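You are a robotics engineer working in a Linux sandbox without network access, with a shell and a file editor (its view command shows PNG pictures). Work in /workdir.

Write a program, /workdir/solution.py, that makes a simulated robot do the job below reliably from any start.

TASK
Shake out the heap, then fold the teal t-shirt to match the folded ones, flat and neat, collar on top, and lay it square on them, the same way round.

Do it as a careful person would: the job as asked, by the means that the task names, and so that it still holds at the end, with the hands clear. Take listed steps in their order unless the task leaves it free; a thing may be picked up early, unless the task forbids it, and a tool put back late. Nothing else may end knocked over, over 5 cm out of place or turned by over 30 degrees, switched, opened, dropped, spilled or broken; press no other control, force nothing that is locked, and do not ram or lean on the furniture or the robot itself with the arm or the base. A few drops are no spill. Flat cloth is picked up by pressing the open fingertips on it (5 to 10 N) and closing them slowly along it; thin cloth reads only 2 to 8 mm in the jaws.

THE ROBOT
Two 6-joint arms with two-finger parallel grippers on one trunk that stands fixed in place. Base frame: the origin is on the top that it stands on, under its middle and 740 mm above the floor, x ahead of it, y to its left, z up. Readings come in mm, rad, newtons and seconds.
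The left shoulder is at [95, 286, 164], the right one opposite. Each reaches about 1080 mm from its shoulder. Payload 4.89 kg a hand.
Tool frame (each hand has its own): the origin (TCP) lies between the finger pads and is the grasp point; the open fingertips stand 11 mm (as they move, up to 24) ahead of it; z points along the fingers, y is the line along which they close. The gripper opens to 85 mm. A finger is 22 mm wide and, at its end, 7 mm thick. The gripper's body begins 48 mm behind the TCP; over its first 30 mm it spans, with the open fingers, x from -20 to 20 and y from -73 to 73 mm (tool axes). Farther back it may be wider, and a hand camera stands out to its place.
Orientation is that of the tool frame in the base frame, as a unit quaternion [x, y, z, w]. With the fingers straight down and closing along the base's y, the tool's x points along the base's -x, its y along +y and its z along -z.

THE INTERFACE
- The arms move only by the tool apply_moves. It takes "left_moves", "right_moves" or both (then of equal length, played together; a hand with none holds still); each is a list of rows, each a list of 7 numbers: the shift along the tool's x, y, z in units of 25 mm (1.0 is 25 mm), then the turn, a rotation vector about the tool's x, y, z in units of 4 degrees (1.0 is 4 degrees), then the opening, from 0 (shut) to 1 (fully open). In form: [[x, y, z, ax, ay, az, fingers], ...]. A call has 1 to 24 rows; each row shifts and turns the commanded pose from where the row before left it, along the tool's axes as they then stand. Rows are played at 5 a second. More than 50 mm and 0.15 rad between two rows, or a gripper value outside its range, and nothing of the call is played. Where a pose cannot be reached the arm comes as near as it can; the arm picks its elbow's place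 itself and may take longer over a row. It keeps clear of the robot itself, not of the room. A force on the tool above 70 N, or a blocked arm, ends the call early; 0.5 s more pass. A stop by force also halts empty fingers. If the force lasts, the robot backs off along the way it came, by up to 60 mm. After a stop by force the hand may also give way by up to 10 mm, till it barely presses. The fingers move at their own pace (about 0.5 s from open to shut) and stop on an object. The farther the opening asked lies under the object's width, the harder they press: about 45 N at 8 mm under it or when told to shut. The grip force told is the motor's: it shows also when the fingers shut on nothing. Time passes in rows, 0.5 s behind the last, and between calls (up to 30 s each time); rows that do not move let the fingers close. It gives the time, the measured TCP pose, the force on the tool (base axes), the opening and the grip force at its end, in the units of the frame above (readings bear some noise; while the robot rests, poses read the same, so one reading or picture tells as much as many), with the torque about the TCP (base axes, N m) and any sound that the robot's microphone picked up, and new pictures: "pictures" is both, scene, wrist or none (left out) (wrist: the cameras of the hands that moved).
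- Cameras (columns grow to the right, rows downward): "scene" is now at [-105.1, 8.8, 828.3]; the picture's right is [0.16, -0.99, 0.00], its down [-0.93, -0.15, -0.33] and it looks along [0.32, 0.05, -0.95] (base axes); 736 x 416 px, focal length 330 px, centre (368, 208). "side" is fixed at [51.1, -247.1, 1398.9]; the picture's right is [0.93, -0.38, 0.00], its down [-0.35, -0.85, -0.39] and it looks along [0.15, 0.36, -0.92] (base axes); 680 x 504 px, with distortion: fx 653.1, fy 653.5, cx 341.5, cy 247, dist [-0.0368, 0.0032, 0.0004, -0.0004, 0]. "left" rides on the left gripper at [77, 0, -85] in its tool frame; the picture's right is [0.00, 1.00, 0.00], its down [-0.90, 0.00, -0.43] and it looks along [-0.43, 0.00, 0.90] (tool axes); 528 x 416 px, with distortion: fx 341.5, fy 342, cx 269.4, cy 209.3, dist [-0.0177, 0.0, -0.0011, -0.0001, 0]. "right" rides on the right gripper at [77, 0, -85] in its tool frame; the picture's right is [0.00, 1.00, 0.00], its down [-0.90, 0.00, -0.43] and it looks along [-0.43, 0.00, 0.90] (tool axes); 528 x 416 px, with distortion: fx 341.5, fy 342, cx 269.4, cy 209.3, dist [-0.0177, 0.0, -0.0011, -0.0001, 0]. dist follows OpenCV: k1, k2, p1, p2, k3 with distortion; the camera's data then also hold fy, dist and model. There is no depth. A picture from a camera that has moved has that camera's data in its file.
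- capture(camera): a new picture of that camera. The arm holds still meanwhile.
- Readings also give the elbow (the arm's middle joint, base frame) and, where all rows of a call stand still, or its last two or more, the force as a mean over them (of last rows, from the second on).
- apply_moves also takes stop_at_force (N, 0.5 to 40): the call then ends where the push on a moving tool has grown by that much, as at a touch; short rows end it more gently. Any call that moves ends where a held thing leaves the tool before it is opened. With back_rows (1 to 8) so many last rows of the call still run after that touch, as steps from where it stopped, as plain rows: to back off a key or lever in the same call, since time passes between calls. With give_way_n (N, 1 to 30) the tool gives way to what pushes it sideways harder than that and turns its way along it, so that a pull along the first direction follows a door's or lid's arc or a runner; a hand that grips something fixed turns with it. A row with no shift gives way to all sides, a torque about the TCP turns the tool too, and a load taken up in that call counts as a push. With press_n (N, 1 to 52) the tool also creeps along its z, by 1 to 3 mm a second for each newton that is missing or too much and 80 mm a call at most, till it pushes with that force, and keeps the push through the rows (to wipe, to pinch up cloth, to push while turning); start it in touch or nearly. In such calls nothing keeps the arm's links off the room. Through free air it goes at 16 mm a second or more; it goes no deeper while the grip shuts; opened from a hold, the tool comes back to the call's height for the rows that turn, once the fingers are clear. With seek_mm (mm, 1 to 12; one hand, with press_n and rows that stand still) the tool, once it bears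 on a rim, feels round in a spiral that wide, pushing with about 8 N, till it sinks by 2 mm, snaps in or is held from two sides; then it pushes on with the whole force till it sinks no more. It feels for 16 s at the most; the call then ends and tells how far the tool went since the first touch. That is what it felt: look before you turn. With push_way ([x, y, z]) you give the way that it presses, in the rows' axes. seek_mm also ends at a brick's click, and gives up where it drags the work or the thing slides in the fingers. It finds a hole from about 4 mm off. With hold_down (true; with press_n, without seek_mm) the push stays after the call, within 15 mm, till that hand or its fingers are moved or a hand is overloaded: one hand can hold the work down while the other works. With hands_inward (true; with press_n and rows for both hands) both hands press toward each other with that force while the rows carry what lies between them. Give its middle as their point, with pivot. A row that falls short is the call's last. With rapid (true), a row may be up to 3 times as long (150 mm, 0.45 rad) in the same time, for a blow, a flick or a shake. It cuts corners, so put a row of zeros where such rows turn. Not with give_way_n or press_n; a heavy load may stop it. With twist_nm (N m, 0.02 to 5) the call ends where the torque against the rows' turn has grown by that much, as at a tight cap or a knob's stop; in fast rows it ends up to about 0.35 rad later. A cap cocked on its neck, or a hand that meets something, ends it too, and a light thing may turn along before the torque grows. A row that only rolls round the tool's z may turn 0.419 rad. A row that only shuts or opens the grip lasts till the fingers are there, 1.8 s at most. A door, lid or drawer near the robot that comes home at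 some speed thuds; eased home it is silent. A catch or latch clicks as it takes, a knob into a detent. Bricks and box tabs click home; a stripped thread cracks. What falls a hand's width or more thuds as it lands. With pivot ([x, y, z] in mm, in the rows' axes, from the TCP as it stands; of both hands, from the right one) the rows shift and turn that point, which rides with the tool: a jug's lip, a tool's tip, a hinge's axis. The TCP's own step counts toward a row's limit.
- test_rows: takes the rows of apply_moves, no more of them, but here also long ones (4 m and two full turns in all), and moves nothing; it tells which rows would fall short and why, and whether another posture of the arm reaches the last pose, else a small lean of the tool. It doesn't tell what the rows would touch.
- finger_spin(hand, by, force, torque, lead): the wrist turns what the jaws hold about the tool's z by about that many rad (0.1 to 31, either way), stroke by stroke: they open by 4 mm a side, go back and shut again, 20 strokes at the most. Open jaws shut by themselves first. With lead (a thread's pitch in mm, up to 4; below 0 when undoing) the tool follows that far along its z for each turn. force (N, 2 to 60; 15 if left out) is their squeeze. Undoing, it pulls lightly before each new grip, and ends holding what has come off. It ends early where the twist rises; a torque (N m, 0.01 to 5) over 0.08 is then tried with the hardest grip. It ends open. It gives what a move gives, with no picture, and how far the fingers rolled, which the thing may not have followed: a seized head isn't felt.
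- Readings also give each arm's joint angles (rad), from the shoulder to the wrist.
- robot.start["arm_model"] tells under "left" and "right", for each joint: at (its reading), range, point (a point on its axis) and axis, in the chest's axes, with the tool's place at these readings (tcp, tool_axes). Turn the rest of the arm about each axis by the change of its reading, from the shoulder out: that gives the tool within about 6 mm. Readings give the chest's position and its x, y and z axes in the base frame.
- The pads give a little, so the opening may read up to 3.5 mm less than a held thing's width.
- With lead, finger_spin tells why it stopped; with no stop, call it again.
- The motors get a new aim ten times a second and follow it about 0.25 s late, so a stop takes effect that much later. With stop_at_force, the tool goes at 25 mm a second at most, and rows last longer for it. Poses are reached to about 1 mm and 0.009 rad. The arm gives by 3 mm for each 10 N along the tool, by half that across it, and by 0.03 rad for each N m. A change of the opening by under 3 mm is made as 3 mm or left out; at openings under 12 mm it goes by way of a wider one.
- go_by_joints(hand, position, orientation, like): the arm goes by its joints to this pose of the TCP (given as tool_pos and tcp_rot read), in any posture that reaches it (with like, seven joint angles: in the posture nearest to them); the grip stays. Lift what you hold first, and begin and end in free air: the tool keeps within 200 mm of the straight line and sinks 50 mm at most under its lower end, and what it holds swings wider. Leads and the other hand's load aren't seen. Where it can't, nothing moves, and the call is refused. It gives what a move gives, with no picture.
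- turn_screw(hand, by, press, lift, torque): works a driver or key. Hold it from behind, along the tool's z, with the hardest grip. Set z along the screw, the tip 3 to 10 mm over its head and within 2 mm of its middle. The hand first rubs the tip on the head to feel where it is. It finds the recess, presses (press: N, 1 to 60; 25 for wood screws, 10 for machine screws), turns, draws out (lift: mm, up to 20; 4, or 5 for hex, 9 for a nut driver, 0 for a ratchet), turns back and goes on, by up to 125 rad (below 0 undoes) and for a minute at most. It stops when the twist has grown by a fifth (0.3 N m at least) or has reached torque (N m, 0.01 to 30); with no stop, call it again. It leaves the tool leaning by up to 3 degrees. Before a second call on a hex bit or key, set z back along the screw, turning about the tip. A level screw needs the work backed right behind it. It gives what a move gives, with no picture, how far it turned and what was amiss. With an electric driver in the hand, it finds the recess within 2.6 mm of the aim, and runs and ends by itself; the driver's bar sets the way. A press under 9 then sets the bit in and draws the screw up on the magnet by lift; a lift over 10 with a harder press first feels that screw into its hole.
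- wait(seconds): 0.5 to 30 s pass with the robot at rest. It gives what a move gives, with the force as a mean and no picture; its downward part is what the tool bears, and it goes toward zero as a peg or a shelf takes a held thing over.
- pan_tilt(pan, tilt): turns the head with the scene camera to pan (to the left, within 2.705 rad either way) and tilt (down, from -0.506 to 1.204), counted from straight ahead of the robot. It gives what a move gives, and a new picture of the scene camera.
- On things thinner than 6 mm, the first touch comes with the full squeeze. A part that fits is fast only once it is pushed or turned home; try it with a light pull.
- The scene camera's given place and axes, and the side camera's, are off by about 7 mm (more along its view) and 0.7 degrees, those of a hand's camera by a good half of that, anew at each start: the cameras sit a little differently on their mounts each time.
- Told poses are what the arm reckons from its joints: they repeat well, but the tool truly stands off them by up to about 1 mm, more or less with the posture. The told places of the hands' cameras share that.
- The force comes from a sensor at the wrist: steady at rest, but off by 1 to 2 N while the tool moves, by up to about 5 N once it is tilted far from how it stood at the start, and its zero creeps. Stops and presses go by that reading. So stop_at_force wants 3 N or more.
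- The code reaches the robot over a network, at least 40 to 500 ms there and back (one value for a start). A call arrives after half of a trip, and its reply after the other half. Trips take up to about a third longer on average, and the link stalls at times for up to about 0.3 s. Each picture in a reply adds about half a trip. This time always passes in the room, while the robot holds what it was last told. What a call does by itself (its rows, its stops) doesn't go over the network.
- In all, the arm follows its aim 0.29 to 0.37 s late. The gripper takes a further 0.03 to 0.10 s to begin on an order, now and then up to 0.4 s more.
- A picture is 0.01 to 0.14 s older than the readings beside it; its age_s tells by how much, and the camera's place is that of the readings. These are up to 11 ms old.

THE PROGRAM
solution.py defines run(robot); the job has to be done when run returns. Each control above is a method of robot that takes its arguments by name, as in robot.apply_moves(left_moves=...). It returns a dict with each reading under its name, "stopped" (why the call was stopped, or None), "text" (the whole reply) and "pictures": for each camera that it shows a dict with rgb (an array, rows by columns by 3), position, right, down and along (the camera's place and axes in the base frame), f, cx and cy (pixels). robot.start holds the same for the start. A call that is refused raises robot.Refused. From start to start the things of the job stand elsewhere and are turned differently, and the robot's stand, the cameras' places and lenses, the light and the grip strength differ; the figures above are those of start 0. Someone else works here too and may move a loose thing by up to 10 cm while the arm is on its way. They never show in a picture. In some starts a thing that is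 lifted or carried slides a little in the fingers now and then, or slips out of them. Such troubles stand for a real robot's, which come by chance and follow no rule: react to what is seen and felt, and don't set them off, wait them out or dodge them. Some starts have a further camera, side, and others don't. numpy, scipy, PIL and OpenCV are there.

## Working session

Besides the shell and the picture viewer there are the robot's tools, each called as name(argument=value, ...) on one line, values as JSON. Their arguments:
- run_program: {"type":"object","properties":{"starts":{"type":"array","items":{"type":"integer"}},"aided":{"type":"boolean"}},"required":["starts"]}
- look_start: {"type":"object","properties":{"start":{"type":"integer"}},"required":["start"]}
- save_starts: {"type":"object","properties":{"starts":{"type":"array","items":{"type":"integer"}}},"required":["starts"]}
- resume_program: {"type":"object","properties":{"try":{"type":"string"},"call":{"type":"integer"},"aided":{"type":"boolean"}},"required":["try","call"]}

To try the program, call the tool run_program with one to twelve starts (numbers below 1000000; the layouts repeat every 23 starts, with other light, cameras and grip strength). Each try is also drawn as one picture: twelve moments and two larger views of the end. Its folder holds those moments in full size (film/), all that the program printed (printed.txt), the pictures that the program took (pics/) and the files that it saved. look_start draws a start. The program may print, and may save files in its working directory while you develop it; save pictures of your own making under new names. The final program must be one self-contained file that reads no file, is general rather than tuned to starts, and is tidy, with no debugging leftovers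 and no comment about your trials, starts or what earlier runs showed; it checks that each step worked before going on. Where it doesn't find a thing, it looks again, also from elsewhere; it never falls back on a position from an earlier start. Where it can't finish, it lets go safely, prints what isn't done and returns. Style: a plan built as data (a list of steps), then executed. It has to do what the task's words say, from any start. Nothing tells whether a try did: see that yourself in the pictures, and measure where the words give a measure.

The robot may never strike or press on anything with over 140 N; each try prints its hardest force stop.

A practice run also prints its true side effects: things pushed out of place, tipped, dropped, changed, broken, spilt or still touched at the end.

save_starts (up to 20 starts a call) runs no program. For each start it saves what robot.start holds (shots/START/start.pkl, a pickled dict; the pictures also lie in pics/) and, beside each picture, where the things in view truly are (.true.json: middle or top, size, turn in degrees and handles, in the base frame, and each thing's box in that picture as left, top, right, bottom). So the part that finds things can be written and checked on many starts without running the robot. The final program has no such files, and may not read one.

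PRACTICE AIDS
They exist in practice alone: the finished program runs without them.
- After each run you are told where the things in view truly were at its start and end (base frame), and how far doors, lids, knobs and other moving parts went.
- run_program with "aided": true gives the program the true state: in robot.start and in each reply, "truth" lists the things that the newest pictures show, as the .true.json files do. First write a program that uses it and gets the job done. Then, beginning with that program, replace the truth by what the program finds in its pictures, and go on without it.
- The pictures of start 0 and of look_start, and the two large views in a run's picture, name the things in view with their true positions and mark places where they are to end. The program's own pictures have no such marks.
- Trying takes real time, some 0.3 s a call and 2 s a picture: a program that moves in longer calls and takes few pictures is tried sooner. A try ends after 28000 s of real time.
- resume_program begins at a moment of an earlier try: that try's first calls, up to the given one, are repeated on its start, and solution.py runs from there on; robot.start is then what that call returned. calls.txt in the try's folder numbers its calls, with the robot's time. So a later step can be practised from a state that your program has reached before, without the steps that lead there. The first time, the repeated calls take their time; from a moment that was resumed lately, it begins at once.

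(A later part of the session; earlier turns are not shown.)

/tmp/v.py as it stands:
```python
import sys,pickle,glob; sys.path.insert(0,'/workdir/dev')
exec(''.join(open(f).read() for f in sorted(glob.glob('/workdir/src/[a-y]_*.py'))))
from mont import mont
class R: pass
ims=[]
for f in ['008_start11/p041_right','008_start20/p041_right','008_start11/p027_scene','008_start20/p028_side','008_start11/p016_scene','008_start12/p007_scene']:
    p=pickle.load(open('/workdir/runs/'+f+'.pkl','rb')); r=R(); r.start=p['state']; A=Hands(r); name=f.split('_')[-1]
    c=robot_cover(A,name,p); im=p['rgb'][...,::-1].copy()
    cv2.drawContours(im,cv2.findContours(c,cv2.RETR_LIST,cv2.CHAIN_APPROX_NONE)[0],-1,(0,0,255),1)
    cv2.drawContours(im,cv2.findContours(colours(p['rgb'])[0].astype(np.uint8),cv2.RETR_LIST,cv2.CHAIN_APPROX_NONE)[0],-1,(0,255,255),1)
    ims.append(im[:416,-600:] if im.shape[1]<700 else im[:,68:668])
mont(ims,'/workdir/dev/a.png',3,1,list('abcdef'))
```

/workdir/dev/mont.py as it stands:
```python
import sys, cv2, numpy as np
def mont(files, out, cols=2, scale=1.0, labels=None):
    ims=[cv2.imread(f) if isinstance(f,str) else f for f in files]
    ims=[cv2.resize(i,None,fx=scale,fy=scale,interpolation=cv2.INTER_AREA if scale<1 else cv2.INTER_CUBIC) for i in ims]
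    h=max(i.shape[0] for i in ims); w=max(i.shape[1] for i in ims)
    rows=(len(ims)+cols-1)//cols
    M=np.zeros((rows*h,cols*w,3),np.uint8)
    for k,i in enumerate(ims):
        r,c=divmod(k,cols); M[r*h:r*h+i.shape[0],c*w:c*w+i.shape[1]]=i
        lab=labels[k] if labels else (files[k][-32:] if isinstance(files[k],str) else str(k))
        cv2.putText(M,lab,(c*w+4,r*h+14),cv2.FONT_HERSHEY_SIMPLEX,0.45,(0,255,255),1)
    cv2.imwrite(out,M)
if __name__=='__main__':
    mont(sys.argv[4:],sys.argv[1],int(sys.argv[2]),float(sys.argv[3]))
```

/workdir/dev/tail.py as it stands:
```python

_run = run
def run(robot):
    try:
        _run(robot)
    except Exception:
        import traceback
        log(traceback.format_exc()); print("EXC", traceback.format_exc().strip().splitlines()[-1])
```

```bash
cd /workdir && ls src dev && wc -l src/*.py && cat dev/mk.sh && cat dev/v.py
```

```text
dev:
a.png
b.png
base.py
caps.py
data.py
dbg.py
e1.py
e10.py
e2.py
e3.py
e4.py
e5.py
e6.py
e7.py
e8.py
e9.py
kin.py
lib.py
mk.sh
mock.py
mont.py
o0.png
o1.png
old1
old2
old3
oshow.py
planshow.py
r1.py
replay.py
res.py
show.py
t1.py
t10.py
t11.py
t12.py
t13.py
t14.py
t2.py
t3.py
t4.py
t5.py
t6.py
t7.py
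t8.py
t9.py
tail.py
util.py
v.py
v2.py
v3.py
v4.py
v5.py
v6.py
wshow.py
x_base.py
x_fold.py

src:
a_kin.py
b_move.py
c_hold.py
d_see.py
e_shape.py
g_site.py
h_cloth.py
i_ways.py
j_job.py
  166 src/a_kin.py
  185 src/b_move.py
  172 src/c_hold.py
  199 src/d_see.py
   42 src/e_shape.py
   80 src/g_site.py
   80 src/h_cloth.py
  296 src/i_ways.py
  481 src/j_job.py
 1701 total
#!/bin/bash
cd /workdir; cat src/[a-y]_*.py dev/dbg.py "$@" dev/tail.py > solution.py; python3 -m py_compile solution.py && date
TIME_LIMIT = 500.0
```

```bash
cd /workdir && cat src/a_*.py src/b_*.py src/c_*.py
```

```text
import collections
import contextlib
import itertools

import cv2
import numpy as np
from scipy import ndimage, optimize
from scipy.spatial.transform import Rotation

# ---------------------------------------------------------------- geometry

HANDS = ("left", "right")
OTHER = {"left": "right", "right": "left"}
SIDE = {"left": 1.0, "right": -1.0}
UP = np.array([0.0, 0.0, 1.0])


def unit(v):
    v = np.asarray(v, float)
    return v / np.maximum(np.linalg.norm(v, axis=-1, keepdims=True), 1e-9)


def norm(v):
    return np.linalg.norm(v, axis=-1)


def heading(angle):
    return np.array([np.cos(angle), np.sin(angle)])


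def bearing(v):
    return float(np.arctan2(v[1], v[0]))


def perp(v):
    return np.array([-v[1], v[0]])


def wrap(angle):
    return (angle + np.pi) % (2 * np.pi) - np.pi


def at(xy, z):
    return np.array([xy[0], xy[1], z], float)


def spin(vector):
    return Rotation.from_rotvec(vector).as_matrix()


def fingers_down(yaw, lean=0.0, toward=0.0):
    """Tool axes with the camera on the side opposite to yaw, the fingers leaning toward a bearing."""
    upright = spin(UP * yaw) @ np.diag([-1.0, 1.0, -1.0])
    return spin(lean * np.array([np.sin(toward), -np.cos(toward), 0.0])) @ upright


# ---------------------------------------------------------------- the arms' model

UPPER_ARM, FOREARM, WRIST_OFFSET, WRIST_LINK, TOOL_LENGTH = 425.0, 392.0, 134.0, 100.0, 242.0
SHOULDER = {hand: np.array([60.0, 420.0 * SIDE[hand], 164.0]) for hand in HANDS}
JOINT_LOW = np.array([-2.82, -1.52, 0.035, -1.01, -2.82, -2.91])
JOINT_HIGH = np.array([2.82, 1.81, 2.83, 4.62, 2.82, 2.91])
LINK_RADII = np.array([68, 62, 52, 62, 45, 46, 46, 46, 36, 24, 33], float)
ARMS_APART = 16.0
MAST = (np.array([[0, 0, 0], [40, 0, 165], [0, 0, 170], [-130, -30, 830]], float),
        np.array([[0, 0, 160], [-70, 0, 165], [-120, 0, 780], [-130, 30, 830]], float),
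        np.array([42, 36, 24, 65], float))


def arm_plane(hand, yaw):
    zero = np.zeros_like(yaw)
    ahead = np.stack([np.cos(yaw), np.sin(yaw), zero], -1)
    return ahead, SIDE[hand] * np.stack([np.sin(yaw), -np.cos(yaw), zero], -1)


def forward(hand, q):
    """Tool places, tool axes and link capsules for rows of six joint angles."""
    q = np.atleast_2d(q)
    ahead, inward = arm_plane(hand, -SIDE[hand] * q[:, 0])

    def tilted(angle):
        return np.sin(angle)[:, None] * ahead + np.cos(angle)[:, None] * UP

    base = SHOULDER[hand] + 0 * ahead
    elbow = base + UPPER_ARM * tilted(q[:, 1])
    wrist1 = elbow + FOREARM * tilted(q[:, 1] + q[:, 2])
    pitch = q[:, 1] + q[:, 2] - q[:, 3]
    link = tilted(pitch + np.pi / 2)
    wrist2 = wrist1 + WRIST_OFFSET * inward
    wrist3 = wrist2 + WRIST_LINK * link
    z = -np.sin(q[:, 4:5]) * tilted(pitch) + np.cos(q[:, 4:5]) * inward
    roll = -SIDE[hand] * q[:, 5:6]
    x = -np.cos(roll) * link - np.sin(roll) * np.cross(z, link)
    y = np.cross(z, x)
    tcp = wrist3 + TOOL_LENGTH * z
    ends = [(base * [1, 1, 0], base + 30 * UP), (base, base + 150 * inward),
            (base + 138 * inward, elbow + 138 * inward), (elbow + 153 * inward, elbow + 7 * inward),
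            (elbow + 7 * inward, wrist1 + 7 * inward), (wrist1 - 10 * inward, wrist2),
            (wrist2 - 15 * link, wrist3), (wrist3 - 15 * z, tcp - 115 * z),
            (tcp - 45 * y - 58 * z, tcp + 45 * y - 58 * z), (tcp + 30 * x - 120 * z, tcp + 78 * x - 90 * z),
            (tcp - 50 * z, tcp + 8 * z)]
    links = (np.stack([a for a, _ in ends], 1), np.stack([b for _, b in ends], 1), LINK_RADII)
    return tcp, np.stack([x, y, z], -1), links


def inverse(hand, places, axes):
    """Joint angles (elbow up, wrist unflipped) for tool poses; NaN where out of reach."""
    places, axes = np.reshape(places, (-1, 3)), np.reshape(axes, (-1, 3, 3))
    side, z = SIDE[hand], axes[:, :, 2]
    w = places - TOOL_LENGTH * z - SHOULDER[hand]
    with np.errstate(invalid="ignore"):
        yaw = np.arctan2(w[:, 1], w[:, 0]) + side * np.arcsin(WRIST_OFFSET / norm(w[:, :2]))
        ahead, inward = arm_plane(hand, yaw)
        swing = np.arccos(np.clip((z * inward).sum(1), -1, 1))
        pitch = np.arctan2(-(z * ahead).sum(1), -z[:, 2])
        link = np.cos(pitch)[:, None] * ahead - np.sin(pitch)[:, None] * UP
        out = (w * ahead).sum(1) - WRIST_LINK * np.cos(pitch)
        high = w[:, 2] + WRIST_LINK * np.sin(pitch)
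        elbow = np.arccos((out ** 2 + high ** 2 - UPPER_ARM ** 2 - FOREARM ** 2) / (2 * UPPER_ARM * FOREARM))
        lift = np.arctan2(out, high) - np.arctan2(FOREARM * np.sin(elbow), UPPER_ARM + FOREARM * np.cos(elbow))
        x = axes[:, :, 0]
        roll = np.arctan2(-(x * np.cross(z, link)).sum(1), -(x * link).sum(1))
    return np.stack([-side * yaw, lift, elbow, lift + elbow - pitch, swing, -side * roll], 1)


def part(links, index):
    return links[0][..., index, :], links[1][..., index, :], links[2][index]


def gap(first, second):
    """Least distance between two sets of capsules, for each row of poses."""
    p, d1 = first[0][..., :, None, :], (first[1] - first[0])[..., :, None, :]
    q, d2 = second[0][..., None, :, :], (second[1] - second[0])[..., None, :, :]
    r = p - q

    def dot(u, v):
        return np.einsum("...i,...i->...", u, v)

    a, e, b, c, f = dot(d1, d1) + 1e-6, dot(d2, d2) + 1e-6, dot(d1, d2), dot(d1, r), dot(d2, r)
    s = np.clip((b * f - c * e) / np.maximum(a * e - b * b, 1e-6), 0, 1)
    t = np.clip((b * s + f) / e, 0, 1)
    s = np.clip((b * t - c) / a, 0, 1)
    apart = norm(r + s[..., None] * d1 - t[..., None] * d2) - first[2][:, None] - second[2][None, :]
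    return apart.min((-1, -2))


def own_room(hand, q):
    """Room (mm) that an arm has to the mast, itself, the table and its joints' ends; below 0 it has none."""
    q = np.atleast_2d(q)
    valid = np.isfinite(q).all(1)
    q = np.where(valid[:, None], q, 0.0)
    links = forward(hand, q)[2]
    lowest = np.minimum(links[0][:, 3:10, 2], links[1][:, 3:10, 2]) - LINK_RADII[3:10]
    joints = np.minimum(q - JOINT_LOW, JOINT_HIGH - q).min(1)
    wrist_out = ((links[1][:, 6] - SHOULDER[hand]) * arm_plane(hand, -SIDE[hand] * q[:, 0])[0]).sum(1)
    room = np.min([gap(part(links, slice(2, 11)), MAST) - 6,
                   gap(part(links, slice(5, 11)), part(links, slice(0, 3))) - 14,
                   gap(part(links, slice(8, 11)), part(links, slice(4, 5))),
                   lowest[:, :4].min(1) - 50, lowest[:, 4:].min(1) + 30, wrist_out - 60,
                   400 * (joints - 0.04), 300 * (q[:, 2] - 0.25), 200 * (np.sin(q[:, 4]) - 0.25)], 0)
    return np.where(valid, room, -1e3)


def room_between(left_q, right_q):
    left, right = (forward(hand, np.nan_to_num(q))[2] for hand, q in zip(HANDS, (left_q, right_q)))
    return gap(left, right) - ARMS_APART


# ---------------------------------------------------------------- moving

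ROW_MM, ROW_RAD, ROWS_A_CALL = 48.0, 0.145, 24
LEAST_ROOM = 8.0


class Trouble(Exception):
    """A step did not work out; the plan goes on from what is seen then."""


def blend(start, end, shares):
    """Poses on the straight way between two poses."""
    turn = Rotation.from_matrix(start[1].T @ end[1]).as_rotvec()
    shares = np.asarray(shares, float)[:, None]
    return start[0] + shares * (end[0] - start[0]), start[1] @ spin(shares * turn)


def steps_of(track):
    places, axes = track
    turns = Rotation.from_matrix(np.swapaxes(axes[:-1], 1, 2) @ axes[1:]).as_rotvec()
    return np.einsum("nji,nj->ni", axes[:-1], np.diff(places, axis=0)), turns


def through(poses, samples=12):
    """A finely sampled track through poses, straight from each to the next."""
    shares = np.arange(1, samples + 1) / samples
    legs = [blend(a, b, shares) for a, b in zip(poses, poses[1:])]
    return (np.concatenate([[poses[0][0]]] + [leg[0] for leg in legs]),
            np.concatenate([[poses[0][1]]] + [leg[1] for leg in legs]))


def paced(tracks, row_mm, row_rad):
    """The tracks cut into rows that take each hand no faster than asked."""
    effort = 1e-6
    for track in tracks.values():
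        shifts, turns = steps_of(track)
        effort = np.maximum(effort, np.maximum(norm(shifts) / row_mm, norm(turns) / row_rad))
    time = np.concatenate([[0], np.cumsum(effort)])
    marks = np.interp(np.linspace(0, time[-1], int(np.ceil(time[-1])) + 1), time, np.arange(len(time)))
    index = np.minimum(marks.astype(int), len(time) - 2)
    share = (marks - index)[:, None]
    result = {}
    for hand, (places, axes) in tracks.items():
        turns = steps_of((places, axes))[1][index]
        result[hand] = (places[index] + share * (places[index + 1] - places[index]), axes[index] @ spin(share * turns))
    return result


class Arms:
    """Both arms: readings, checked moves and pictures."""

    def __init__(self, robot):
        self.robot, self.now = robot, robot.start
        self.opening = {hand: 0.0 if self.width(hand) < 20 else min(1.0, self.width(hand) / 85) for hand in HANDS}
        self.dice = np.random.default_rng(0)
        self.keep_off = None

    def place(self, hand):
        return np.array(self.now[hand + "_tool_pos"], float)

    def axes(self, hand):
        return Rotation.from_quat(self.now[hand + "_tcp_rot"]).as_matrix()

    def pose(self, hand):
        return self.place(hand), self.axes(hand)

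    def joints(self, hand):
        return np.delete(np.array(self.now[hand + "_joint angles"], float), 2)

    def width(self, hand):
        return self.now[hand + "_width"]

    def force(self, hand):
        return np.array(self.now[hand + "_ft_force"], float)

    def call(self, control, **arguments):
        try:
            self.now = {**self.now, **getattr(self.robot, control)(**arguments)}
        except self.robot.Refused as refusal:
            raise Trouble(f"{control} was refused: {refusal}")
        return self.now

    def picture(self, camera):
        return self.call("capture", camera=camera)["pictures"][camera]

    def room(self, joint_tracks):
        """Least room along joint tracks; an arm without one stands still."""
        q = {hand: np.atleast_2d(joint_tracks.get(hand, self.joints(hand))) for hand in HANDS}
        room = room_between(q["left"], q["right"])
        for hand, track in joint_tracks.items():
            room = np.minimum(room, own_room(hand, track))
            if len(q[hand]) > 1 and not np.abs(np.diff(q[hand], axis=0)).max() < 2.0:
                return -1e3
        if len(room) > 2 and room[0] > -100:
            room = room + max(0.0, 2 * LEAST_ROOM - room[0]) * np.linspace(1, 0, len(room))
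        return float(room.min())

    def track_room(self, tracks):
        return self.room({hand: inverse(hand, *track) for hand, track in tracks.items()})

    def play(self, tracks, opening=None, speed=240.0, rest=0, **options):
        """Plays tracks that begin at the hands' present poses, at a speed in mm a second."""
        pace = speed / 5
        self.opening.update(opening or {})
        if pace > ROW_MM:
            options["rapid"] = True
        for _ in range(7):
            tracks, rows = paced(tracks, pace, ROW_RAD * max(1.0, pace / ROW_MM)), {}
            for hand, track in tracks.items():
                shifts, turns = steps_of(track)
                steps = np.vstack([np.hstack([shifts / 25, np.degrees(turns) / 4]), np.zeros((rest, 6))])[:ROWS_A_CALL]
                rows[hand] = np.hstack([steps, np.full((len(steps), 1), self.opening[hand])])
            stopped = self.send(rows, **options)
            if stopped and "stop_at_force" not in options:
                raise Trouble(stopped)
            misses = np.max([norm(places - self.place(hand)) + 50 * norm(axes - self.axes(hand)).max(1)
                             for hand, (places, axes) in tracks.items()], 0)
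            if stopped or misses[-1] < (6 if len(misses) > ROWS_A_CALL + 1 else 15):
                return
            reached = int(np.argmin(misses))
            if reached == 0 or misses[reached] > 45:
                break
            onward = min(reached + (1 if reached == ROWS_A_CALL else 2), len(misses) - 1)
            tracks = self.lines({hand: list(zip(*track))[onward:] for hand, track in tracks.items()})
        raise Trouble("an arm fell short")

    def send(self, rows, **options):
        self.call("apply_moves", **{hand + "_moves": np.asarray(rows[hand], float).tolist() for hand in rows}, **options)
        self.opening.update({hand: float(rows[hand][-1][6]) for hand in rows})
        return self.now["stopped"]

    def lines(self, ways):
        return {hand: through([self.pose(hand)] + list(poses)) for hand, poses in ways.items()}

    def go(self, ways, **options):
        """Takes each hand straight through its list of poses."""
        tracks = self.lines(ways)
        if self.track_room(tracks) < -8:
            raise Trouble("no room for the arms on this way")
        self.play(tracks, **options)

    def shift(self, offsets, **options):
        self.go({hand: [(self.place(hand) + offset, self.axes(hand))] for hand, offset in offsets.items()}, **options)

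    def grip(self, openings, rows=1, **options):
        return self.send({hand: [[0] * 6 + [opening]] * rows for hand, opening in openings.items()}, **options)

    def free_way(self, goals, floor, keep_off=None):
        """Joint tracks to the goal poses, with the tools above a floor and clear of the capsules keep_off."""
        ends = {hand: (self.joints(hand), inverse(hand, *goal)[0]) for hand, goal in goals.items()}
        if not all(np.isfinite(end).all() for _, end in ends.values()):
            raise Trouble("a pose is out of reach")
        share = np.linspace(0, 1, 25)[:, None]
        best = (-1e9, None)
        for attempt in range(160):
            tracks, room = {}, 1e3
            for hand, (start, end) in ends.items():
                reach = min(attempt, 60) / 60 * np.array([0.7, 0.5, 0.6, 0.6, 0.5, 0.0])
                timing = share ** np.exp(self.dice.normal() * min(attempt, 20) / 40)
                tracks[hand] = start + timing * (end - start) + np.sin(np.pi * share) * self.dice.normal(size=6) * reach
                places, _, links = forward(hand, tracks[hand])
                limit = np.minimum(floor, np.minimum(places[0, 2] + norm(places[:, :2] - places[0, :2]),
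                                                     places[-1, 2] + norm(places[:, :2] - places[-1, :2])))
                room = min(room, (places[:, 2] - limit).min() + 32)
                if keep_off is not None:
                    off = gap(part(links, slice(3, 11)), keep_off)
                    room = min(room, off.min() + max(0.0, 25 - min(off[0], off[-1])))
            if room > best[0]:
                room = min(room, self.room(tracks))
            if room > best[0]:
                best = (room, tracks)
            if best[0] > 20 - attempt / 5 and best[0] > 0:
                return best[1]
        raise Trouble("no free way for the arms")

    def travel(self, goals, floor=120.0, keep_off=None, speed=500.0, **options):
        """Takes the hands to poses by a free way in joint space."""
        tracks = {}
        for hand, q in self.free_way(goals, floor, keep_off or self.keep_off).items():
            places, axes, _ = forward(hand, q)
            places[0], axes[0] = self.pose(hand)
            tracks[hand] = (places, axes)
        self.play(tracks, speed=speed, **options)


# ---------------------------------------------------------------- ways of the fingertips
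# A way is a list of stations. A station's lean is a level vector that points where the fingers point;
# its length is their angle from the plumb line. Its load is the capsules of hanging cloth that the arm
# should not brush. None in a way stands for the hand as it is.

Station = collections.namedtuple("Station", "tip yaw lean pinch load", defaults=((0.0, 0.0), False, None))
Choices = collections.namedtuple("Choices", "places axes starts ends offsets costs joints")

TIP_AHEAD, HOVER = 22.0, 40.0
ASIDE = {hand: (at((230, 770 * SIDE[hand]), 330), fingers_down(0.9 * SIDE[hand])) for hand in HANDS}
REST = {hand: (at((500, 470 * SIDE[hand]), 300), fingers_down(0.0)) for hand in HANDS}
DONE = {hand: (at((510, 190 * SIDE[hand]), 320), fingers_down(0.0)) for hand in HANDS}
PARKED = {hand: inverse(hand, *ASIDE[hand])[0] for hand in HANDS}
LEANS = [[0.0, 0.0]] + [size * heading(k * np.pi / 4) for size in (0.18, 0.36, 0.58, 0.8) for k in range(8)]
FREEDOM = np.array([[*lean, twist] for twist in (0.0, 0.55, -0.55) for lean in LEANS])
FINGER_CORNERS = np.array([[x, side * y, z] for x in (-11, 11) for side in (-1, 1) for y, z in ((24, TIP_AHEAD), (64, -40))])
PINCH_LEANS = np.array([0.0, 0.15, -0.15, 0.3, -0.3, 0.45, -0.45, 0.6, -0.6, 0.72, -0.72])


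def leaning(yaws, leans):
    """Tool axes for yaws and leans."""
    return spin(np.c_[leans[:, 1], -leans[:, 0], 0 * yaws]) @ spin(np.outer(yaws, UP)) @ fingers_down(0.0)


def yaw_of(axes):
    swing = np.cross(axes[:, 2], -UP)
    upright = spin(unit(swing) * np.arctan2(norm(swing), -axes[2, 2])) @ axes
    return bearing(-upright[:, 0])


def shortfall(room):
    return np.maximum(0, 28 - room) / 25 + 100 * (room < LEAST_ROOM)


def standing(hand, q):
    """The one choice of a hand that stays as it is."""
    places, axes, links = forward(hand, q)
    return Choices(places, axes, links[0], links[1], np.zeros((1, 3)), np.zeros(1), np.atleast_2d(q))


def choices(hand, station, keep_off, rival):
    """The poses near a station, best first.

    A pinch may lean only along the fingers' width, so that both touch. rival is the other hand's place."""
    tip, yaw, lean, pinch, load = station
    offsets = np.outer(PINCH_LEANS, [*heading(yaw), 0]) if pinch else FREEDOM
    axes = leaning(yaw + offsets[:, 2], lean + offsets[:, :2])
    places = tip - TIP_AHEAD * axes[:, :, 2]
    lifts = np.maximum(0, 2 - places[:, 2] - (axes[:, 2] @ FINGER_CORNERS.T).min(1))
    places[:, 2] += lifts
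    q = inverse(hand, places, axes)
    links, room = forward(hand, np.nan_to_num(q))[2], own_room(hand, q)
    if pinch:
        room = np.minimum(room, own_room(hand, inverse(hand, places + HOVER * UP, axes)))
    if keep_off is not None:
        room = np.minimum(room, gap(part(links, slice(3, 10)), keep_off) + 15)
    costs = (1.0 if tip[2] < 90 else 0.4) * norm(offsets) + lifts / 30 + shortfall(room) + 100 * (norm(lean + offsets[:, :2]) > 1.02)
    if load is not None:
        costs += np.clip(32 - gap(part(links, slice(0, 5)), load), 0, 90) / 18 + abs(offsets[:, :2] @ heading(yaw)) + abs(offsets[:, 2])
    crowding = np.maximum(0, 260 - norm(links[1][:, 5:8, :2] - rival[:2]).min(1)) / 120
    order = np.argsort(costs + crowding)
    order = order[costs[order] < 100]
    return Choices(*(field[order] for field in (places, axes, links[0], links[1], offsets, costs, np.nan_to_num(q))))


def way_choices(hand, way, turn, other_way, keep_off, idle):
    """The choices at each station of a way with its yaws turned, or None where one has none."""
    found, waiting = [], forward(OTHER[hand], idle[OTHER[hand]])[0][0]
    for station, other in zip(way, other_way):
        found.append(choices(hand, station._replace(yaw=station.yaw + turn), keep_off, other.tip if other else waiting)
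                     if station else standing(hand, idle[hand]))
        if not len(found[-1].costs):
            return None
    return found


def best_poses(found, idle, kept):
    """The cheapest run through the first choices of one or both hands, as its cost and each hand's poses."""
    count = len(next(iter(found.values())))
    runs = [[Choices(*(field[:kept] for field in options)) for options in found.get(hand, [standing(hand, idle[hand])] * count)]
            for hand in HANDS]
    total, sources = 0.0, []
    for k, (left, right) in enumerate(zip(*runs)):
        if k:
            left_step, right_step = (0.5 * norm(run[k].offsets[:, None] - run[k - 1].offsets)
                                     + 100 * (norm(run[k].joints[:, None] - run[k - 1].joints) > 3) for run in runs)
            left_sums = left_step[:, :, None] + total
            right_sums = left_sums.min(1)[:, None] + right_step
            sources.append((left_sums.argmin(1), right_sums.argmin(2)))
            total = right_sums.min(2)
        apart = gap(part((left.starts[:, None], left.ends[:, None], LINK_RADII), slice(2, 11)),
                    part((right.starts, right.ends, LINK_RADII), slice(2, 11)))
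        total = total + left.costs[:, None] + right.costs + shortfall(apart - ARMS_APART) * (len(left.costs) * len(right.costs) > 1)
        if total.min() >= 100:
            return 100.0, None
    picks = [np.unravel_index(np.argmin(total), total.shape)]
    for left_source, right_source in reversed(sources):
        picks.insert(0, (left_source[picks[0][0], right_source[picks[0]]], right_source[picks[0]]))
    return float(total.min()), {hand: [(options.places[pick[k]], options.axes[pick[k]]) for options, pick in zip(runs[k], picks)]
                                for k, hand in enumerate(HANDS) if hand in found}


def passable(poses, idle):
    """Whether the arms have room all along the straight legs between their poses."""
    q = {hand: inverse(hand, *through(stops, 5))[1:] for hand, stops in poses.items()}
    return (all(own_room(hand, track).min() > 2 and np.abs(np.diff(track, axis=0)).max() < 2 for hand, track in q.items())
            and room_between(*(q.get(hand, idle[hand]) for hand in HANDS)).min() > 2)


def plan_ways(ways, turns=None, hands=None, keep_off=None, idle=PARKED):
    """Shares out one or two ways among the hands; returns the cost and each hand's poses (None where nothing fits).

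    turns lists for each way the changes of its yaw that would do as well; idle holds the arms' joints as they stand."""
    trials = []
    for order in [hands] if hands else itertools.permutations(HANDS, len(ways)):
        options = []
        for k, (hand, way) in enumerate(zip(order, ways)):
            other_way = ways[1 - k] if len(ways) == 2 else [None] * len(way)
            options.append([])
            for turn, flip in itertools.product(turns[k] if turns else (0.0,), (0.0, np.pi) if way[0] and way[0].pinch else (0.0,)):
                found = way_choices(hand, way, turn + flip, other_way, keep_off, idle)
                if found:
                    options[-1].append((0.4 * abs(wrap(2 * turn)), sum(station.costs.min() for station in found), found))
            if not options[-1]:
                break
        for pair in itertools.product(*options):
            trials.append((sum(extra + least for extra, least, _ in pair), sum(extra for extra, _, _ in pair),
                           {hand: found for hand, (_, _, found) in zip(order, pair)}))
    trials.sort(key=lambda trial: trial[0])
    best = (100.0, None)
    for kept, count in ((16, 20), (44, 6)):
        for least, extra, found in trials[:count]:
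            if least < best[0] - 0.2:
                cost, poses = best_poses(found, idle, kept)
                if cost + extra < best[0] and passable(poses, idle):
                    best = (cost + extra, poses)
        if best[1]:
            break
    return best


def legs(poses, first=None, last=None):
    return {hand: stops[first:last] for hand, stops in poses.items()}


class Hands(Arms):
    """Moves told by where the fingertips go."""

    def tip(self, hand):
        return self.place(hand) + TIP_AHEAD * self.axes(hand)[:, 2]

    def yaw(self, hand):
        return yaw_of(self.axes(hand))

    def postures(self):
        return {hand: self.joints(hand) for hand in HANDS}

    def unwind(self):
        """Takes an arm that has slipped into another posture back into the one that all ways are planned for."""
        for hand in HANDS:
            for place, axes in (REST[hand], ASIDE[hand]):
                if not norm(inverse(hand, *self.pose(hand))[0] - self.joints(hand)) < 0.3:
                    with contextlib.suppress(Trouble):
                        self.call("go_by_joints", hand=hand, position=place.tolist(), orientation=Rotation.from_matrix(axes).as_quat().tolist(),
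                                  like=np.insert(inverse(hand, place, axes)[0], 2, 0.0).tolist())

    def onward(self, hands, ways, turns=(0.0,)):
        """Poses that take the hands from where they are along their ways, or None."""
        _, poses = plan_ways([[None, *way] for way in ways], [turns] * len(ways), hands, self.keep_off, self.postures())
        return poses and legs(poses, 1)
```

```bash
cd /workdir && cat src/d_*.py src/e_*.py src/g_*.py src/h_*.py
```

```text
# ---------------------------------------------------------------- seeing

CELL = 2.0
GRID_X, GRID_Y = np.arange(-300.0, 1000.0, CELL), np.arange(-800.0, 800.0, CELL)
GRID = np.stack(np.meshgrid(GRID_X, GRID_Y, indexing="ij"), -1)
CORNER = GRID[0, 0]


def project(camera, points):
    """Pixels of points in the base frame; far outside the picture for what the camera cannot see."""
    offset = np.asarray(points, float) - camera["position"]
    depth = offset @ np.asarray(camera["along"])
    x, y = (offset @ np.asarray(camera[axis]) / np.maximum(depth, 1.0) for axis in ("right", "down"))
    k1, k2, p1, p2, k3 = camera.get("dist", [0.0] * 5)
    r2 = x * x + y * y
    radial = 1 + r2 * (k1 + r2 * (k2 + r2 * k3))
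    pixels = np.stack([camera["f"] * (x * radial + 2 * p1 * x * y + p2 * (r2 + 2 * x * x)) + camera["cx"],
                       camera.get("fy", camera["f"]) * (y * radial + p1 * (r2 + 2 * y * y) + 2 * p2 * x * y)
                       + camera["cy"]], -1)
    return np.where(((depth < 1) | (r2 > 4))[..., None], -1e4, pixels)


def colours(rgb):
    """Masks of teal cloth, purple print and wood, by ratios that brightness does not change."""
    smooth = cv2.GaussianBlur(rgb.astype(np.float32), (0, 0), 0.8) + 6
    green, blue = np.log(smooth[..., 1] / smooth[..., 0]), np.log(smooth[..., 2] / smooth[..., 1])
    return ((green > 0.14) & (green - 1.3 * blue > 0.27), (blue > 0.28) & (green < -0.05),
            (green < -0.1) & (blue < -0.2) & (blue < green + 0.12))


def disc(radius):
    return cv2.getStructuringElement(cv2.MORPH_ELLIPSE, (2 * int(round(radius / CELL)) + 1,) * 2)


def grown(mask, radius):
    change = cv2.dilate if radius > 0 else cv2.erode
    return change(mask.astype(np.uint8), disc(abs(radius))) > 0


def area(mask):
    return float(mask.sum()) * CELL ** 2


def blobs(mask):
    """The connected parts of a mask, largest first."""
    count, labels, stats, _ = cv2.connectedComponentsWithStats(mask.astype(np.uint8), connectivity=4)
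    return [labels == 1 + k for k in np.argsort(-stats[1:, cv2.CC_STAT_AREA])[:6]]


def sample(grid, points):
    cells = (np.asarray(points, float)[..., :2] - CORNER) / CELL
    return ndimage.map_coordinates(np.asarray(grid, np.float32), np.moveaxis(np.atleast_2d(cells), -1, 0), order=1,
                                   mode="nearest").reshape(cells.shape[:-1])


def filled(polygon):
    cells = np.round((np.asarray(polygon) - CORNER)[:, ::-1] / CELL * 8).astype(np.int32)
    return cv2.fillPoly(np.zeros(GRID.shape[:2], np.uint8), [cells], 1, shift=3) > 0


def depth_in(mask):
    """Signed distance to a mask's edge, positive inside."""
    inside, outside = (cv2.distanceTransform(m.astype(np.uint8), cv2.DIST_L2, 5) for m in (mask, ~mask))
    return CELL * np.where(mask, inside - 0.5, 0.5 - outside)


def resampled(line, step):
    run = np.concatenate([[0], np.cumsum(norm(np.diff(line, axis=0)))])
    marks = np.linspace(0, run[-1], max(2, int(round(run[-1] / step)) + 1))
    return np.stack([np.interp(marks, run, line[:, k]) for k in range(2)], 1)


def outline(mask, step=CELL):
    """The outer edge of a mask, counter-clockwise seen from above, in even steps."""
    found = max(cv2.findContours(mask.astype(np.uint8), cv2.RETR_EXTERNAL, cv2.CHAIN_APPROX_NONE)[0], key=len)
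    line = ndimage.gaussian_filter1d(found[:, 0, ::-1] * CELL + CORNER, 1.2, axis=0, mode="wrap")
    if (line[:, 0] * np.roll(line[:, 1], -1) - line[:, 1] * np.roll(line[:, 0], -1)).sum() < 0:
        line = line[::-1]
    return resampled(np.vstack([line, line[:1]]), step)[:-1]


def robot_cover(arms, name, camera):
    """The pixels of a picture that the robot itself may hide."""
    cover = np.zeros(camera["rgb"].shape[:2], np.uint8)
    bodies = [part(MAST, slice(0, 3))]
    for hand in HANDS:
        links = part(forward(hand, arms.joints(hand))[2], slice(0, 7 if hand == name else 10))
        bodies.append((links[0][0], links[1][0], links[2]))
        for side in (-1, 1):
            inner = arms.width(hand) / 2 - 1
            finger = [(x * half, side * y, z) for x in (-1, 1) for half, z, reach in ((12, 25 - inner / 3.2, 12), (16, -55, 34))
                      for y in (inner, inner + reach)]
            pixels = project(camera, arms.place(hand) + np.array(finger) @ arms.axes(hand).T)
            if (pixels > -1e4).all():
                cv2.fillConvexPoly(cover, cv2.convexHull(pixels.astype(np.int32)), 1)
    for starts, ends, radii in bodies:
        for start, end, radius in zip(starts, ends, radii):
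            balls = np.linspace(start, end, int(norm(end - start) / 12) + 2)
            depths = (balls - camera["position"]) @ np.asarray(camera["along"])
            for pixel, depth, far in zip(project(camera, balls), depths, norm(balls - camera["position"])):
                if pixel[0] > -1e4 and far > 2.2 * radius + 60:
                    cv2.circle(cover, tuple(int(v) for v in pixel), int(camera["f"] * (radius + 2) * far / depth ** 2), 1, -1)
    return cover


class View:
    """A picture laid onto a level plane."""

    def __init__(self, camera, cover, height):
        self.camera, self.cover, self.height = camera, cover, height
        self.eye = np.asarray(camera["position"], float)
        pixels = project(camera, np.dstack([GRID, np.full(GRID.shape[:2], height)])).astype(np.float32)
        self.rgb = cv2.remap(camera["rgb"], pixels, None, cv2.INTER_LINEAR)
        self.seen = cv2.remap(1 - cover, pixels, None, cv2.INTER_NEAREST) > 0
        self.teal, self.purple, self.wood = (mask & self.seen for mask in colours(self.rgb))

    def level(self, height):
        return View(self.camera, self.cover, height)

    def hide(self, points):
        """Takes what lies behind the body with these corner points as not seen."""
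        cast = self.eye + (points - self.eye) * ((self.eye[2] - self.height) / (self.eye[2] - points[:, 2]))[:, None]
        self.seen = self.seen & ~filled(cv2.convexHull(cast[:, :2].astype(np.float32))[:, 0])
        self.teal, self.purple, self.wood = (mask & self.seen for mask in (self.teal, self.purple, self.wood))
        return self

    def add(self, other):
        """Fills in from another view what this one does not show."""
        for name in ("teal", "purple", "wood", "seen"):
            setattr(self, name, np.where(self.seen, getattr(self, name), getattr(other, name)))


class Eyes(Hands):
    """Looks at places on the table with the cameras."""

    def __init__(self, robot):
        super().__init__(robot)
        self.mounts = {}
        for hand in HANDS:
            camera, (place, axes) = robot.start["pictures"][hand], self.pose(hand)
            self.mounts[hand] = {**camera, "position": axes.T @ (camera["position"] - place),
                                 **{axis: axes.T @ camera[axis] for axis in ("right", "down", "along")}}

    def view(self, name, height=4.0):
        camera = self.picture(name)
        return View(camera, robot_cover(self, name, camera), height)

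    def head_view(self, target, height=4.0):
        toward = np.asarray(target, float) - self.robot.start["pictures"]["scene"]["position"]
        tilt = min(1.2, np.arctan2(-toward[2], norm(toward[:2])))
        camera = self.call("pan_tilt", pan=0.5 * bearing(toward), tilt=float(tilt))["pictures"]["scene"]
        return View(camera, robot_cover(self, "scene", camera), height)

    def lookouts(self, hand, points, other_q, keep_off):
        """Poses from which a hand's camera sees the points past the arms, and their costs."""
        mount, count = self.mounts[hand], 2500
        middle = (points.min(0) + points.max(0)) / 2
        eyes = middle + self.dice.uniform([-130, -130, 300], [130, 130, 680], (count, 3))
        along = unit(middle + self.dice.uniform(-150, 150, (count, 3)) * [1, 1, 0] - eyes)
        right = unit(np.cross(along, np.c_[heading(self.dice.uniform(-np.pi, np.pi, count)).T, np.zeros(count)]))
        axes = np.stack([right, np.cross(along, right), along], -1) @ np.array([mount[k] for k in ("right", "down", "along")])
        axes = Rotation.from_matrix(axes).as_matrix()
        places = eyes - axes @ mount["position"]
        u, v = np.moveaxis(project(mount, (points - places[:, None]) @ axes), -1, 0)
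        rows, columns = mount["rgb"].shape[:2]
        tip_u, tip_v = project(mount, [13, 38, 14])
        hidden = (v > tip_v - 6) & (abs(u - mount["cx"]) > tip_u - mount["cx"] - 6)
        cost = 20 * (hidden | (u < 6) | (v < 6) | (u > columns - 6) | (v > rows - 6)).mean(1)
        cost += (eyes[:, 2] - middle[2]) / 500 + 3 * norm((eyes - middle)[:, :2]) / (eyes[:, 2] - middle[2])
        best = np.argsort(cost)[:400]
        places, axes, eyes, cost = places[best], axes[best], eyes[best], cost[best]
        q = inverse(hand, places, axes)
        links, others = forward(hand, np.nan_to_num(q))[2], forward(OTHER[hand], other_q)[2]
        room = np.minimum(own_room(hand, q), gap(links, others) - ARMS_APART)
        if keep_off is not None:
            room = np.minimum(room, gap(part(links, slice(3, 11)), keep_off))
        cost += shortfall(room) + 0.08 * np.nan_to_num(norm(q - self.joints(hand)))
        for point in points:
            ray = (eyes[:, None], point[None, None], np.zeros(1))
            cost += 20 / len(points) * (np.min([gap(ray, part(links, slice(0, 7))), gap(ray, others), gap(ray, MAST)], 0) < 0)
        return places, axes, cost

    def look(self, points, height=4.0, hands=HANDS, keep_off=None):
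        """A view of points on the table from above, by one of the given hands; these end open."""
        points, options = np.c_[points, np.full(len(points), height)], []
        for hand in hands:
            resting = {OTHER[hand]: REST[OTHER[hand]]} if OTHER[hand] in hands else {}
            other_q = inverse(OTHER[hand], *REST[OTHER[hand]]) if resting else self.joints(OTHER[hand])
            places, axes, cost = self.lookouts(hand, points, other_q, keep_off or self.keep_off)
            options += [(cost[k], hand, {hand: (places[k], axes[k]), **resting}) for k in np.argsort(cost)[:4]]
        for _, hand, goals in sorted(options, key=lambda option: option[0]):
            try:
                self.travel(goals, keep_off=keep_off, opening=dict.fromkeys(hands, 1.0), rest=1)
                return self.view(hand, height)
            except Trouble:
                continue
        raise Trouble("no place to look from")


# ---------------------------------------------------------------- the shirt's shape

# Half of the flat shirt's edge as (along, across) in mm, from the back of the neck to the hem.
HALF_EDGE = np.array([[218, 0], [222, 30], [234, 52], [214, 100], [194, 147], [174, 190], [122, 262],
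                      [42, 213], [48, 173], [-100, 172], [-240, 171], [-240, 0]], float)
EDGE = np.vstack([HALF_EDGE, HALF_EDGE[-2:0:-1] * [1, -1]])


class Frame:
    """A place and a direction on the table; its points are (along, across)."""

    def __init__(self, origin, angle):
        self.origin, self.angle = np.asarray(origin, float)[:2], float(angle)
        self.axes = np.array([heading(angle), perp(heading(angle))])

    def __call__(self, points):
        return self.origin + np.asarray(points, float) @ self.axes

    def local(self, points):
        return (np.asarray(points, float)[..., :2] - self.origin) @ self.axes.T


def fit_edge(depth, model, frame, scale=8.0):
    """The frame near the given one that puts the model's points on a mask's edge, and their misses."""
    def misses(guess):
        return sample(depth, Frame(guess[:2], guess[2] / 200)(model))

    best = optimize.least_squares(misses, [*frame.origin, 200 * frame.angle], loss="cauchy", f_scale=scale,
                                  diff_step=None, x_scale=10.0, max_nfev=40)
    return Frame(best.x[:2], best.x[2] / 200), best.fun


def fit_box(line, frame):
    """The rectangle that an outline follows, as its frame and half sizes, and how far each point lies outside it."""
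    def misses(guess):
        return (abs(Frame(guess[:2], guess[2] / 200).local(line)) - guess[3:]).max(1)

    low, high = np.percentile(frame.local(line), [8, 92], axis=0)
    best = optimize.least_squares(misses, [*frame((low + high) / 2), 200 * frame.angle, *(high - low) / 2], loss="soft_l1", f_scale=4.0)
    return Frame(best.x[:2], best.x[2] / 200), best.x[3:], best.fun


# ---------------------------------------------------------------- the table and the pile

PILE_HALF, PILE_TOP = np.array([122.0, 107.0]), 50.0
BOARD_HALF = np.array([150.0, 128.0])
PRINT_AT, COLLAR_AT = 35.0, -105.0
CORNERS = np.array([[1, 1], [-1, 1], [-1, -1], [1, -1]], float)


def rim(half, step=40.0):
    return resampled(CORNERS[[0, 1, 2, 3, 0]] * half, step)[:-1]


def solid(view):
    """Cloth with its print, without specks."""
    return grown(grown(ndimage.binary_fill_holes(grown(view.teal | view.purple, 4)), -8), 4)


def find_table(view):
    """Signed distance to the edge of the wooden top that the robot stands on."""
    near = view.wood & (norm(GRID) < 330)
    if area(near) < 2e4:
        raise Trouble("the table is not seen")
    ratios = np.diff(np.log(cv2.GaussianBlur(view.rgb.astype(np.float32), (0, 0), 1.5) + 6), axis=-1)
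    like = grown(grown(view.seen & (norm(ratios - np.median(ratios[near], axis=0)) < 0.13), -5), 5)
    top = max(blobs(like | grown(solid(view), 20)), key=lambda blob: area(blob & near))
    return depth_in(filled(cv2.boxPoints(cv2.minAreaRect(GRID[top & like].astype(np.float32)))))


def find_pile(view):
    """The frame of the pile, its first axis from the collar to the fold, or None."""
    cloth, best = solid(view), (0.7, None)
    inside = np.vstack([rim(PILE_HALF - 18), rim(PILE_HALF / 2)])
    inner, outer = cloth + 0.6 * ~view.seen, (view.seen & ~cloth) + 0.6 * ~view.seen
    for mark in blobs(grown(grown(view.purple, 5), -5)):
        for angle in np.radians(np.arange(0, 360, 4)) if area(mark) > 1500 else ():
            frame = Frame(GRID[mark].mean(0) - PRINT_AT * heading(angle), angle)
            score = sample(inner, frame(inside)).mean() * sample(outer, frame(rim(PILE_HALF + 24))).mean()
            if score > best[0]:
                best = (score, frame)
    return best[1]


def hull(mask):
    return filled(cv2.convexHull(GRID[mask].astype(np.float32))[:, 0])


def measure_pile(view):
    """The pile's frame from a close view, or None."""
    rough = find_pile(view)
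    if rough is None:
        return None
    cloth = blobs(solid(view) & filled(rough(CORNERS * (PILE_HALF + 20))))[0]
    frame, misses = fit_edge(depth_in(hull(cloth)), rim(PILE_HALF - 3, 8.0), rough)
    return frame if np.median(np.abs(misses)) < 8 else None


POSTS = np.array([[0, 0], [40, 0], SHOULDER["left"][:2], SHOULDER["right"][:2]])
POST_RADII = np.array([42.0, 30.0, 70.0, 70.0])


class Site:
    """The table with what stands on it, as distances from each of its points."""

    def __init__(self, table, pile):
        self.table, self.pile = table, pile
        self.posts = (norm(GRID[:, :, None] - POSTS) - POST_RADII).min(-1)
        self.board = -depth_in(filled(pile(CORNERS * BOARD_HALF)))
        self.free = np.min([table, self.posts, self.board], 0)
        self.pile_box = np.array([at(corner, z) for corner in pile(CORNERS * (PILE_HALF + 9)) for z in (8, PILE_TOP)])
        rods = [[at(pile([end, across]), 15) for across in (-70, 0, 70)] for end in (-85, 85)]
        self.pile_rods = (np.array(rods[0]), np.array(rods[1]), np.full(3, 42.0))

    def pinch_turns(self, point, yaw, turns=(0.0,)):
        """Those turns of a pinch with which both fingers come down on the free table."""
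        return [turn for turn in turns if sample(self.free, point + np.outer([-25, 25], perp(heading(yaw + turn)))).min() > 8]

    def plan(self, ways, turns=None, hands=None, idle=PARKED):
        return plan_ways(ways, turns, hands, self.pile_rods, idle)


# ---------------------------------------------------------------- reading the shirt

# The print as (along, across) from the gem's middle, which lies GEM_AT up from the shirt's middle.
GEM = np.array([[37, 33], [6, 52], [-52, 0], [6, -52], [37, -33]], float)
LETTERS = np.stack(np.meshgrid([-72.0, -68.0, -64.0], np.arange(-68.0, 69.0, 4)), -1).reshape(-1, 2)
GEM_AT = 89.0


def find_print(view, cloth):
    """The shirt's frame as its print tells it, or None where no whole gem shows."""
    ink = grown(cloth, -3) & view.seen & ~view.teal
    gems = [blob for blob in blobs(grown(grown(ink, -8), 8)) if area(blob & view.purple) > 1500]
    if not gems or not 3500 < area(gems[0]) < 9000:
        return None
    middle, depth, letters = GRID[gems[0]].mean(0), depth_in(gems[0]), ink & ~grown(gems[0], 4)
    edge = resampled(np.vstack([GEM, GEM[:1]]), 5)
    frames = [Frame(middle, angle) for angle in np.radians(np.arange(0, 360, 3))]
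    best = min(frames, key=lambda frame: np.abs(sample(depth, frame(edge))).mean() - 8 * sample(letters, frame(LETTERS)).mean())
    return Frame(best([-GEM_AT, 0]), best.angle)


def bends(line, reach=14.0):
    """How sharply an outline turns at each of its points; corners that stand out count above 0."""
    step = int(reach / CELL)
    ahead, behind = (np.roll(line, -step, 0) - line) @ [1, 1j], (line - np.roll(line, step, 0)) @ [1, 1j]
    return np.angle(ahead / behind)


def stretches(line, arcs):
    """For each point of an outline, the points that far along it, as complex numbers about their middle."""
    around = (line @ [1, 1j])[(np.arange(len(line))[:, None] + (arcs / CELL).astype(int)) % len(line)]
    return around - around.mean(1, keepdims=True)


def laid_over(around, half, arcs):
    """How far each stretch of an outline lies off a symmetric piece of edge that is turned to fit it."""
    half = resampled(np.asarray(half, float), 1.0)[abs(arcs)]
    model = half[:, 0] + 1j * np.sign(arcs) * half[:, 1]
    model -= model.mean()
    turn = around @ model.conj()
    return around * (turn / abs(turn)).conj()[:, None] - model


def find_neck(line, expected=None):
    """The index of the neck's middle on an outline, and how far (mm) the outline there is from a collar's and shoulders'."""
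    arcs, misfit = np.arange(-126, 127, 6), np.inf
    around, weights = stretches(line, arcs), np.where(abs(arcs) < 80, 2.0, 1.0)
    weights = np.sqrt(weights / weights.sum())
    hinges = np.c_[arcs ** 0, arcs, np.maximum(0, arcs - 55), np.maximum(0, -arcs - 55)] * weights[:, None]
    for dip, width in itertools.product((0.7, 1.1), (0.9, 1.0, 1.1)):
        half = HALF_EDGE[:7] * [1, width]
        half[:2, 0] = half[2, 0] + dip * (half[:2, 0] - half[2, 0])
        off = laid_over(around, half, arcs).real
        detail = off * weights - (off * weights) @ hinges @ np.linalg.pinv(hinges)
        misfit = np.minimum(misfit, norm(detail) + 0.3 * np.sqrt((off ** 2).mean(1)))
    if expected is not None:
        misfit = misfit - 1.0 + np.maximum(0, norm(line - expected) - 30) / 15
    return int(np.argmin(misfit)), float(misfit.min())


def find_hem(line, facing):
    """How far (mm) an outline is from a hem between two square corners, the index of its middle, and its half length.

    A hem that faces the given way is the likelier one."""
    found, likely = [], 3 * unit(np.roll(line, -50, 0) - np.roll(line, 50, 0)) @ perp(heading(facing))
    for half in (146, 154, 162, 170):
        arcs = np.arange(-half - 80, half + 81, 6)
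        misfit = np.sqrt((abs(laid_over(stretches(line, arcs), [[0, 0], [0, half], [-90, half]], arcs)) ** 2).mean(1)) - likely
        found.append((float(misfit.min()), int(np.argmin(misfit)), half))
    return min(found)


def creases(view, mask):
    """The share of a mask's inside that lies in the shade of folds and wrinkles."""
    light = np.log(view.rgb[..., 1] + 6.0)
    shade = cv2.GaussianBlur(light, (0, 0), 6.0) - cv2.GaussianBlur(light, (0, 0), 1.2)
    inside = grown(mask & view.teal, -14)
    return area(inside & (shade > 0.09)) / max(area(inside), 1.0)
```

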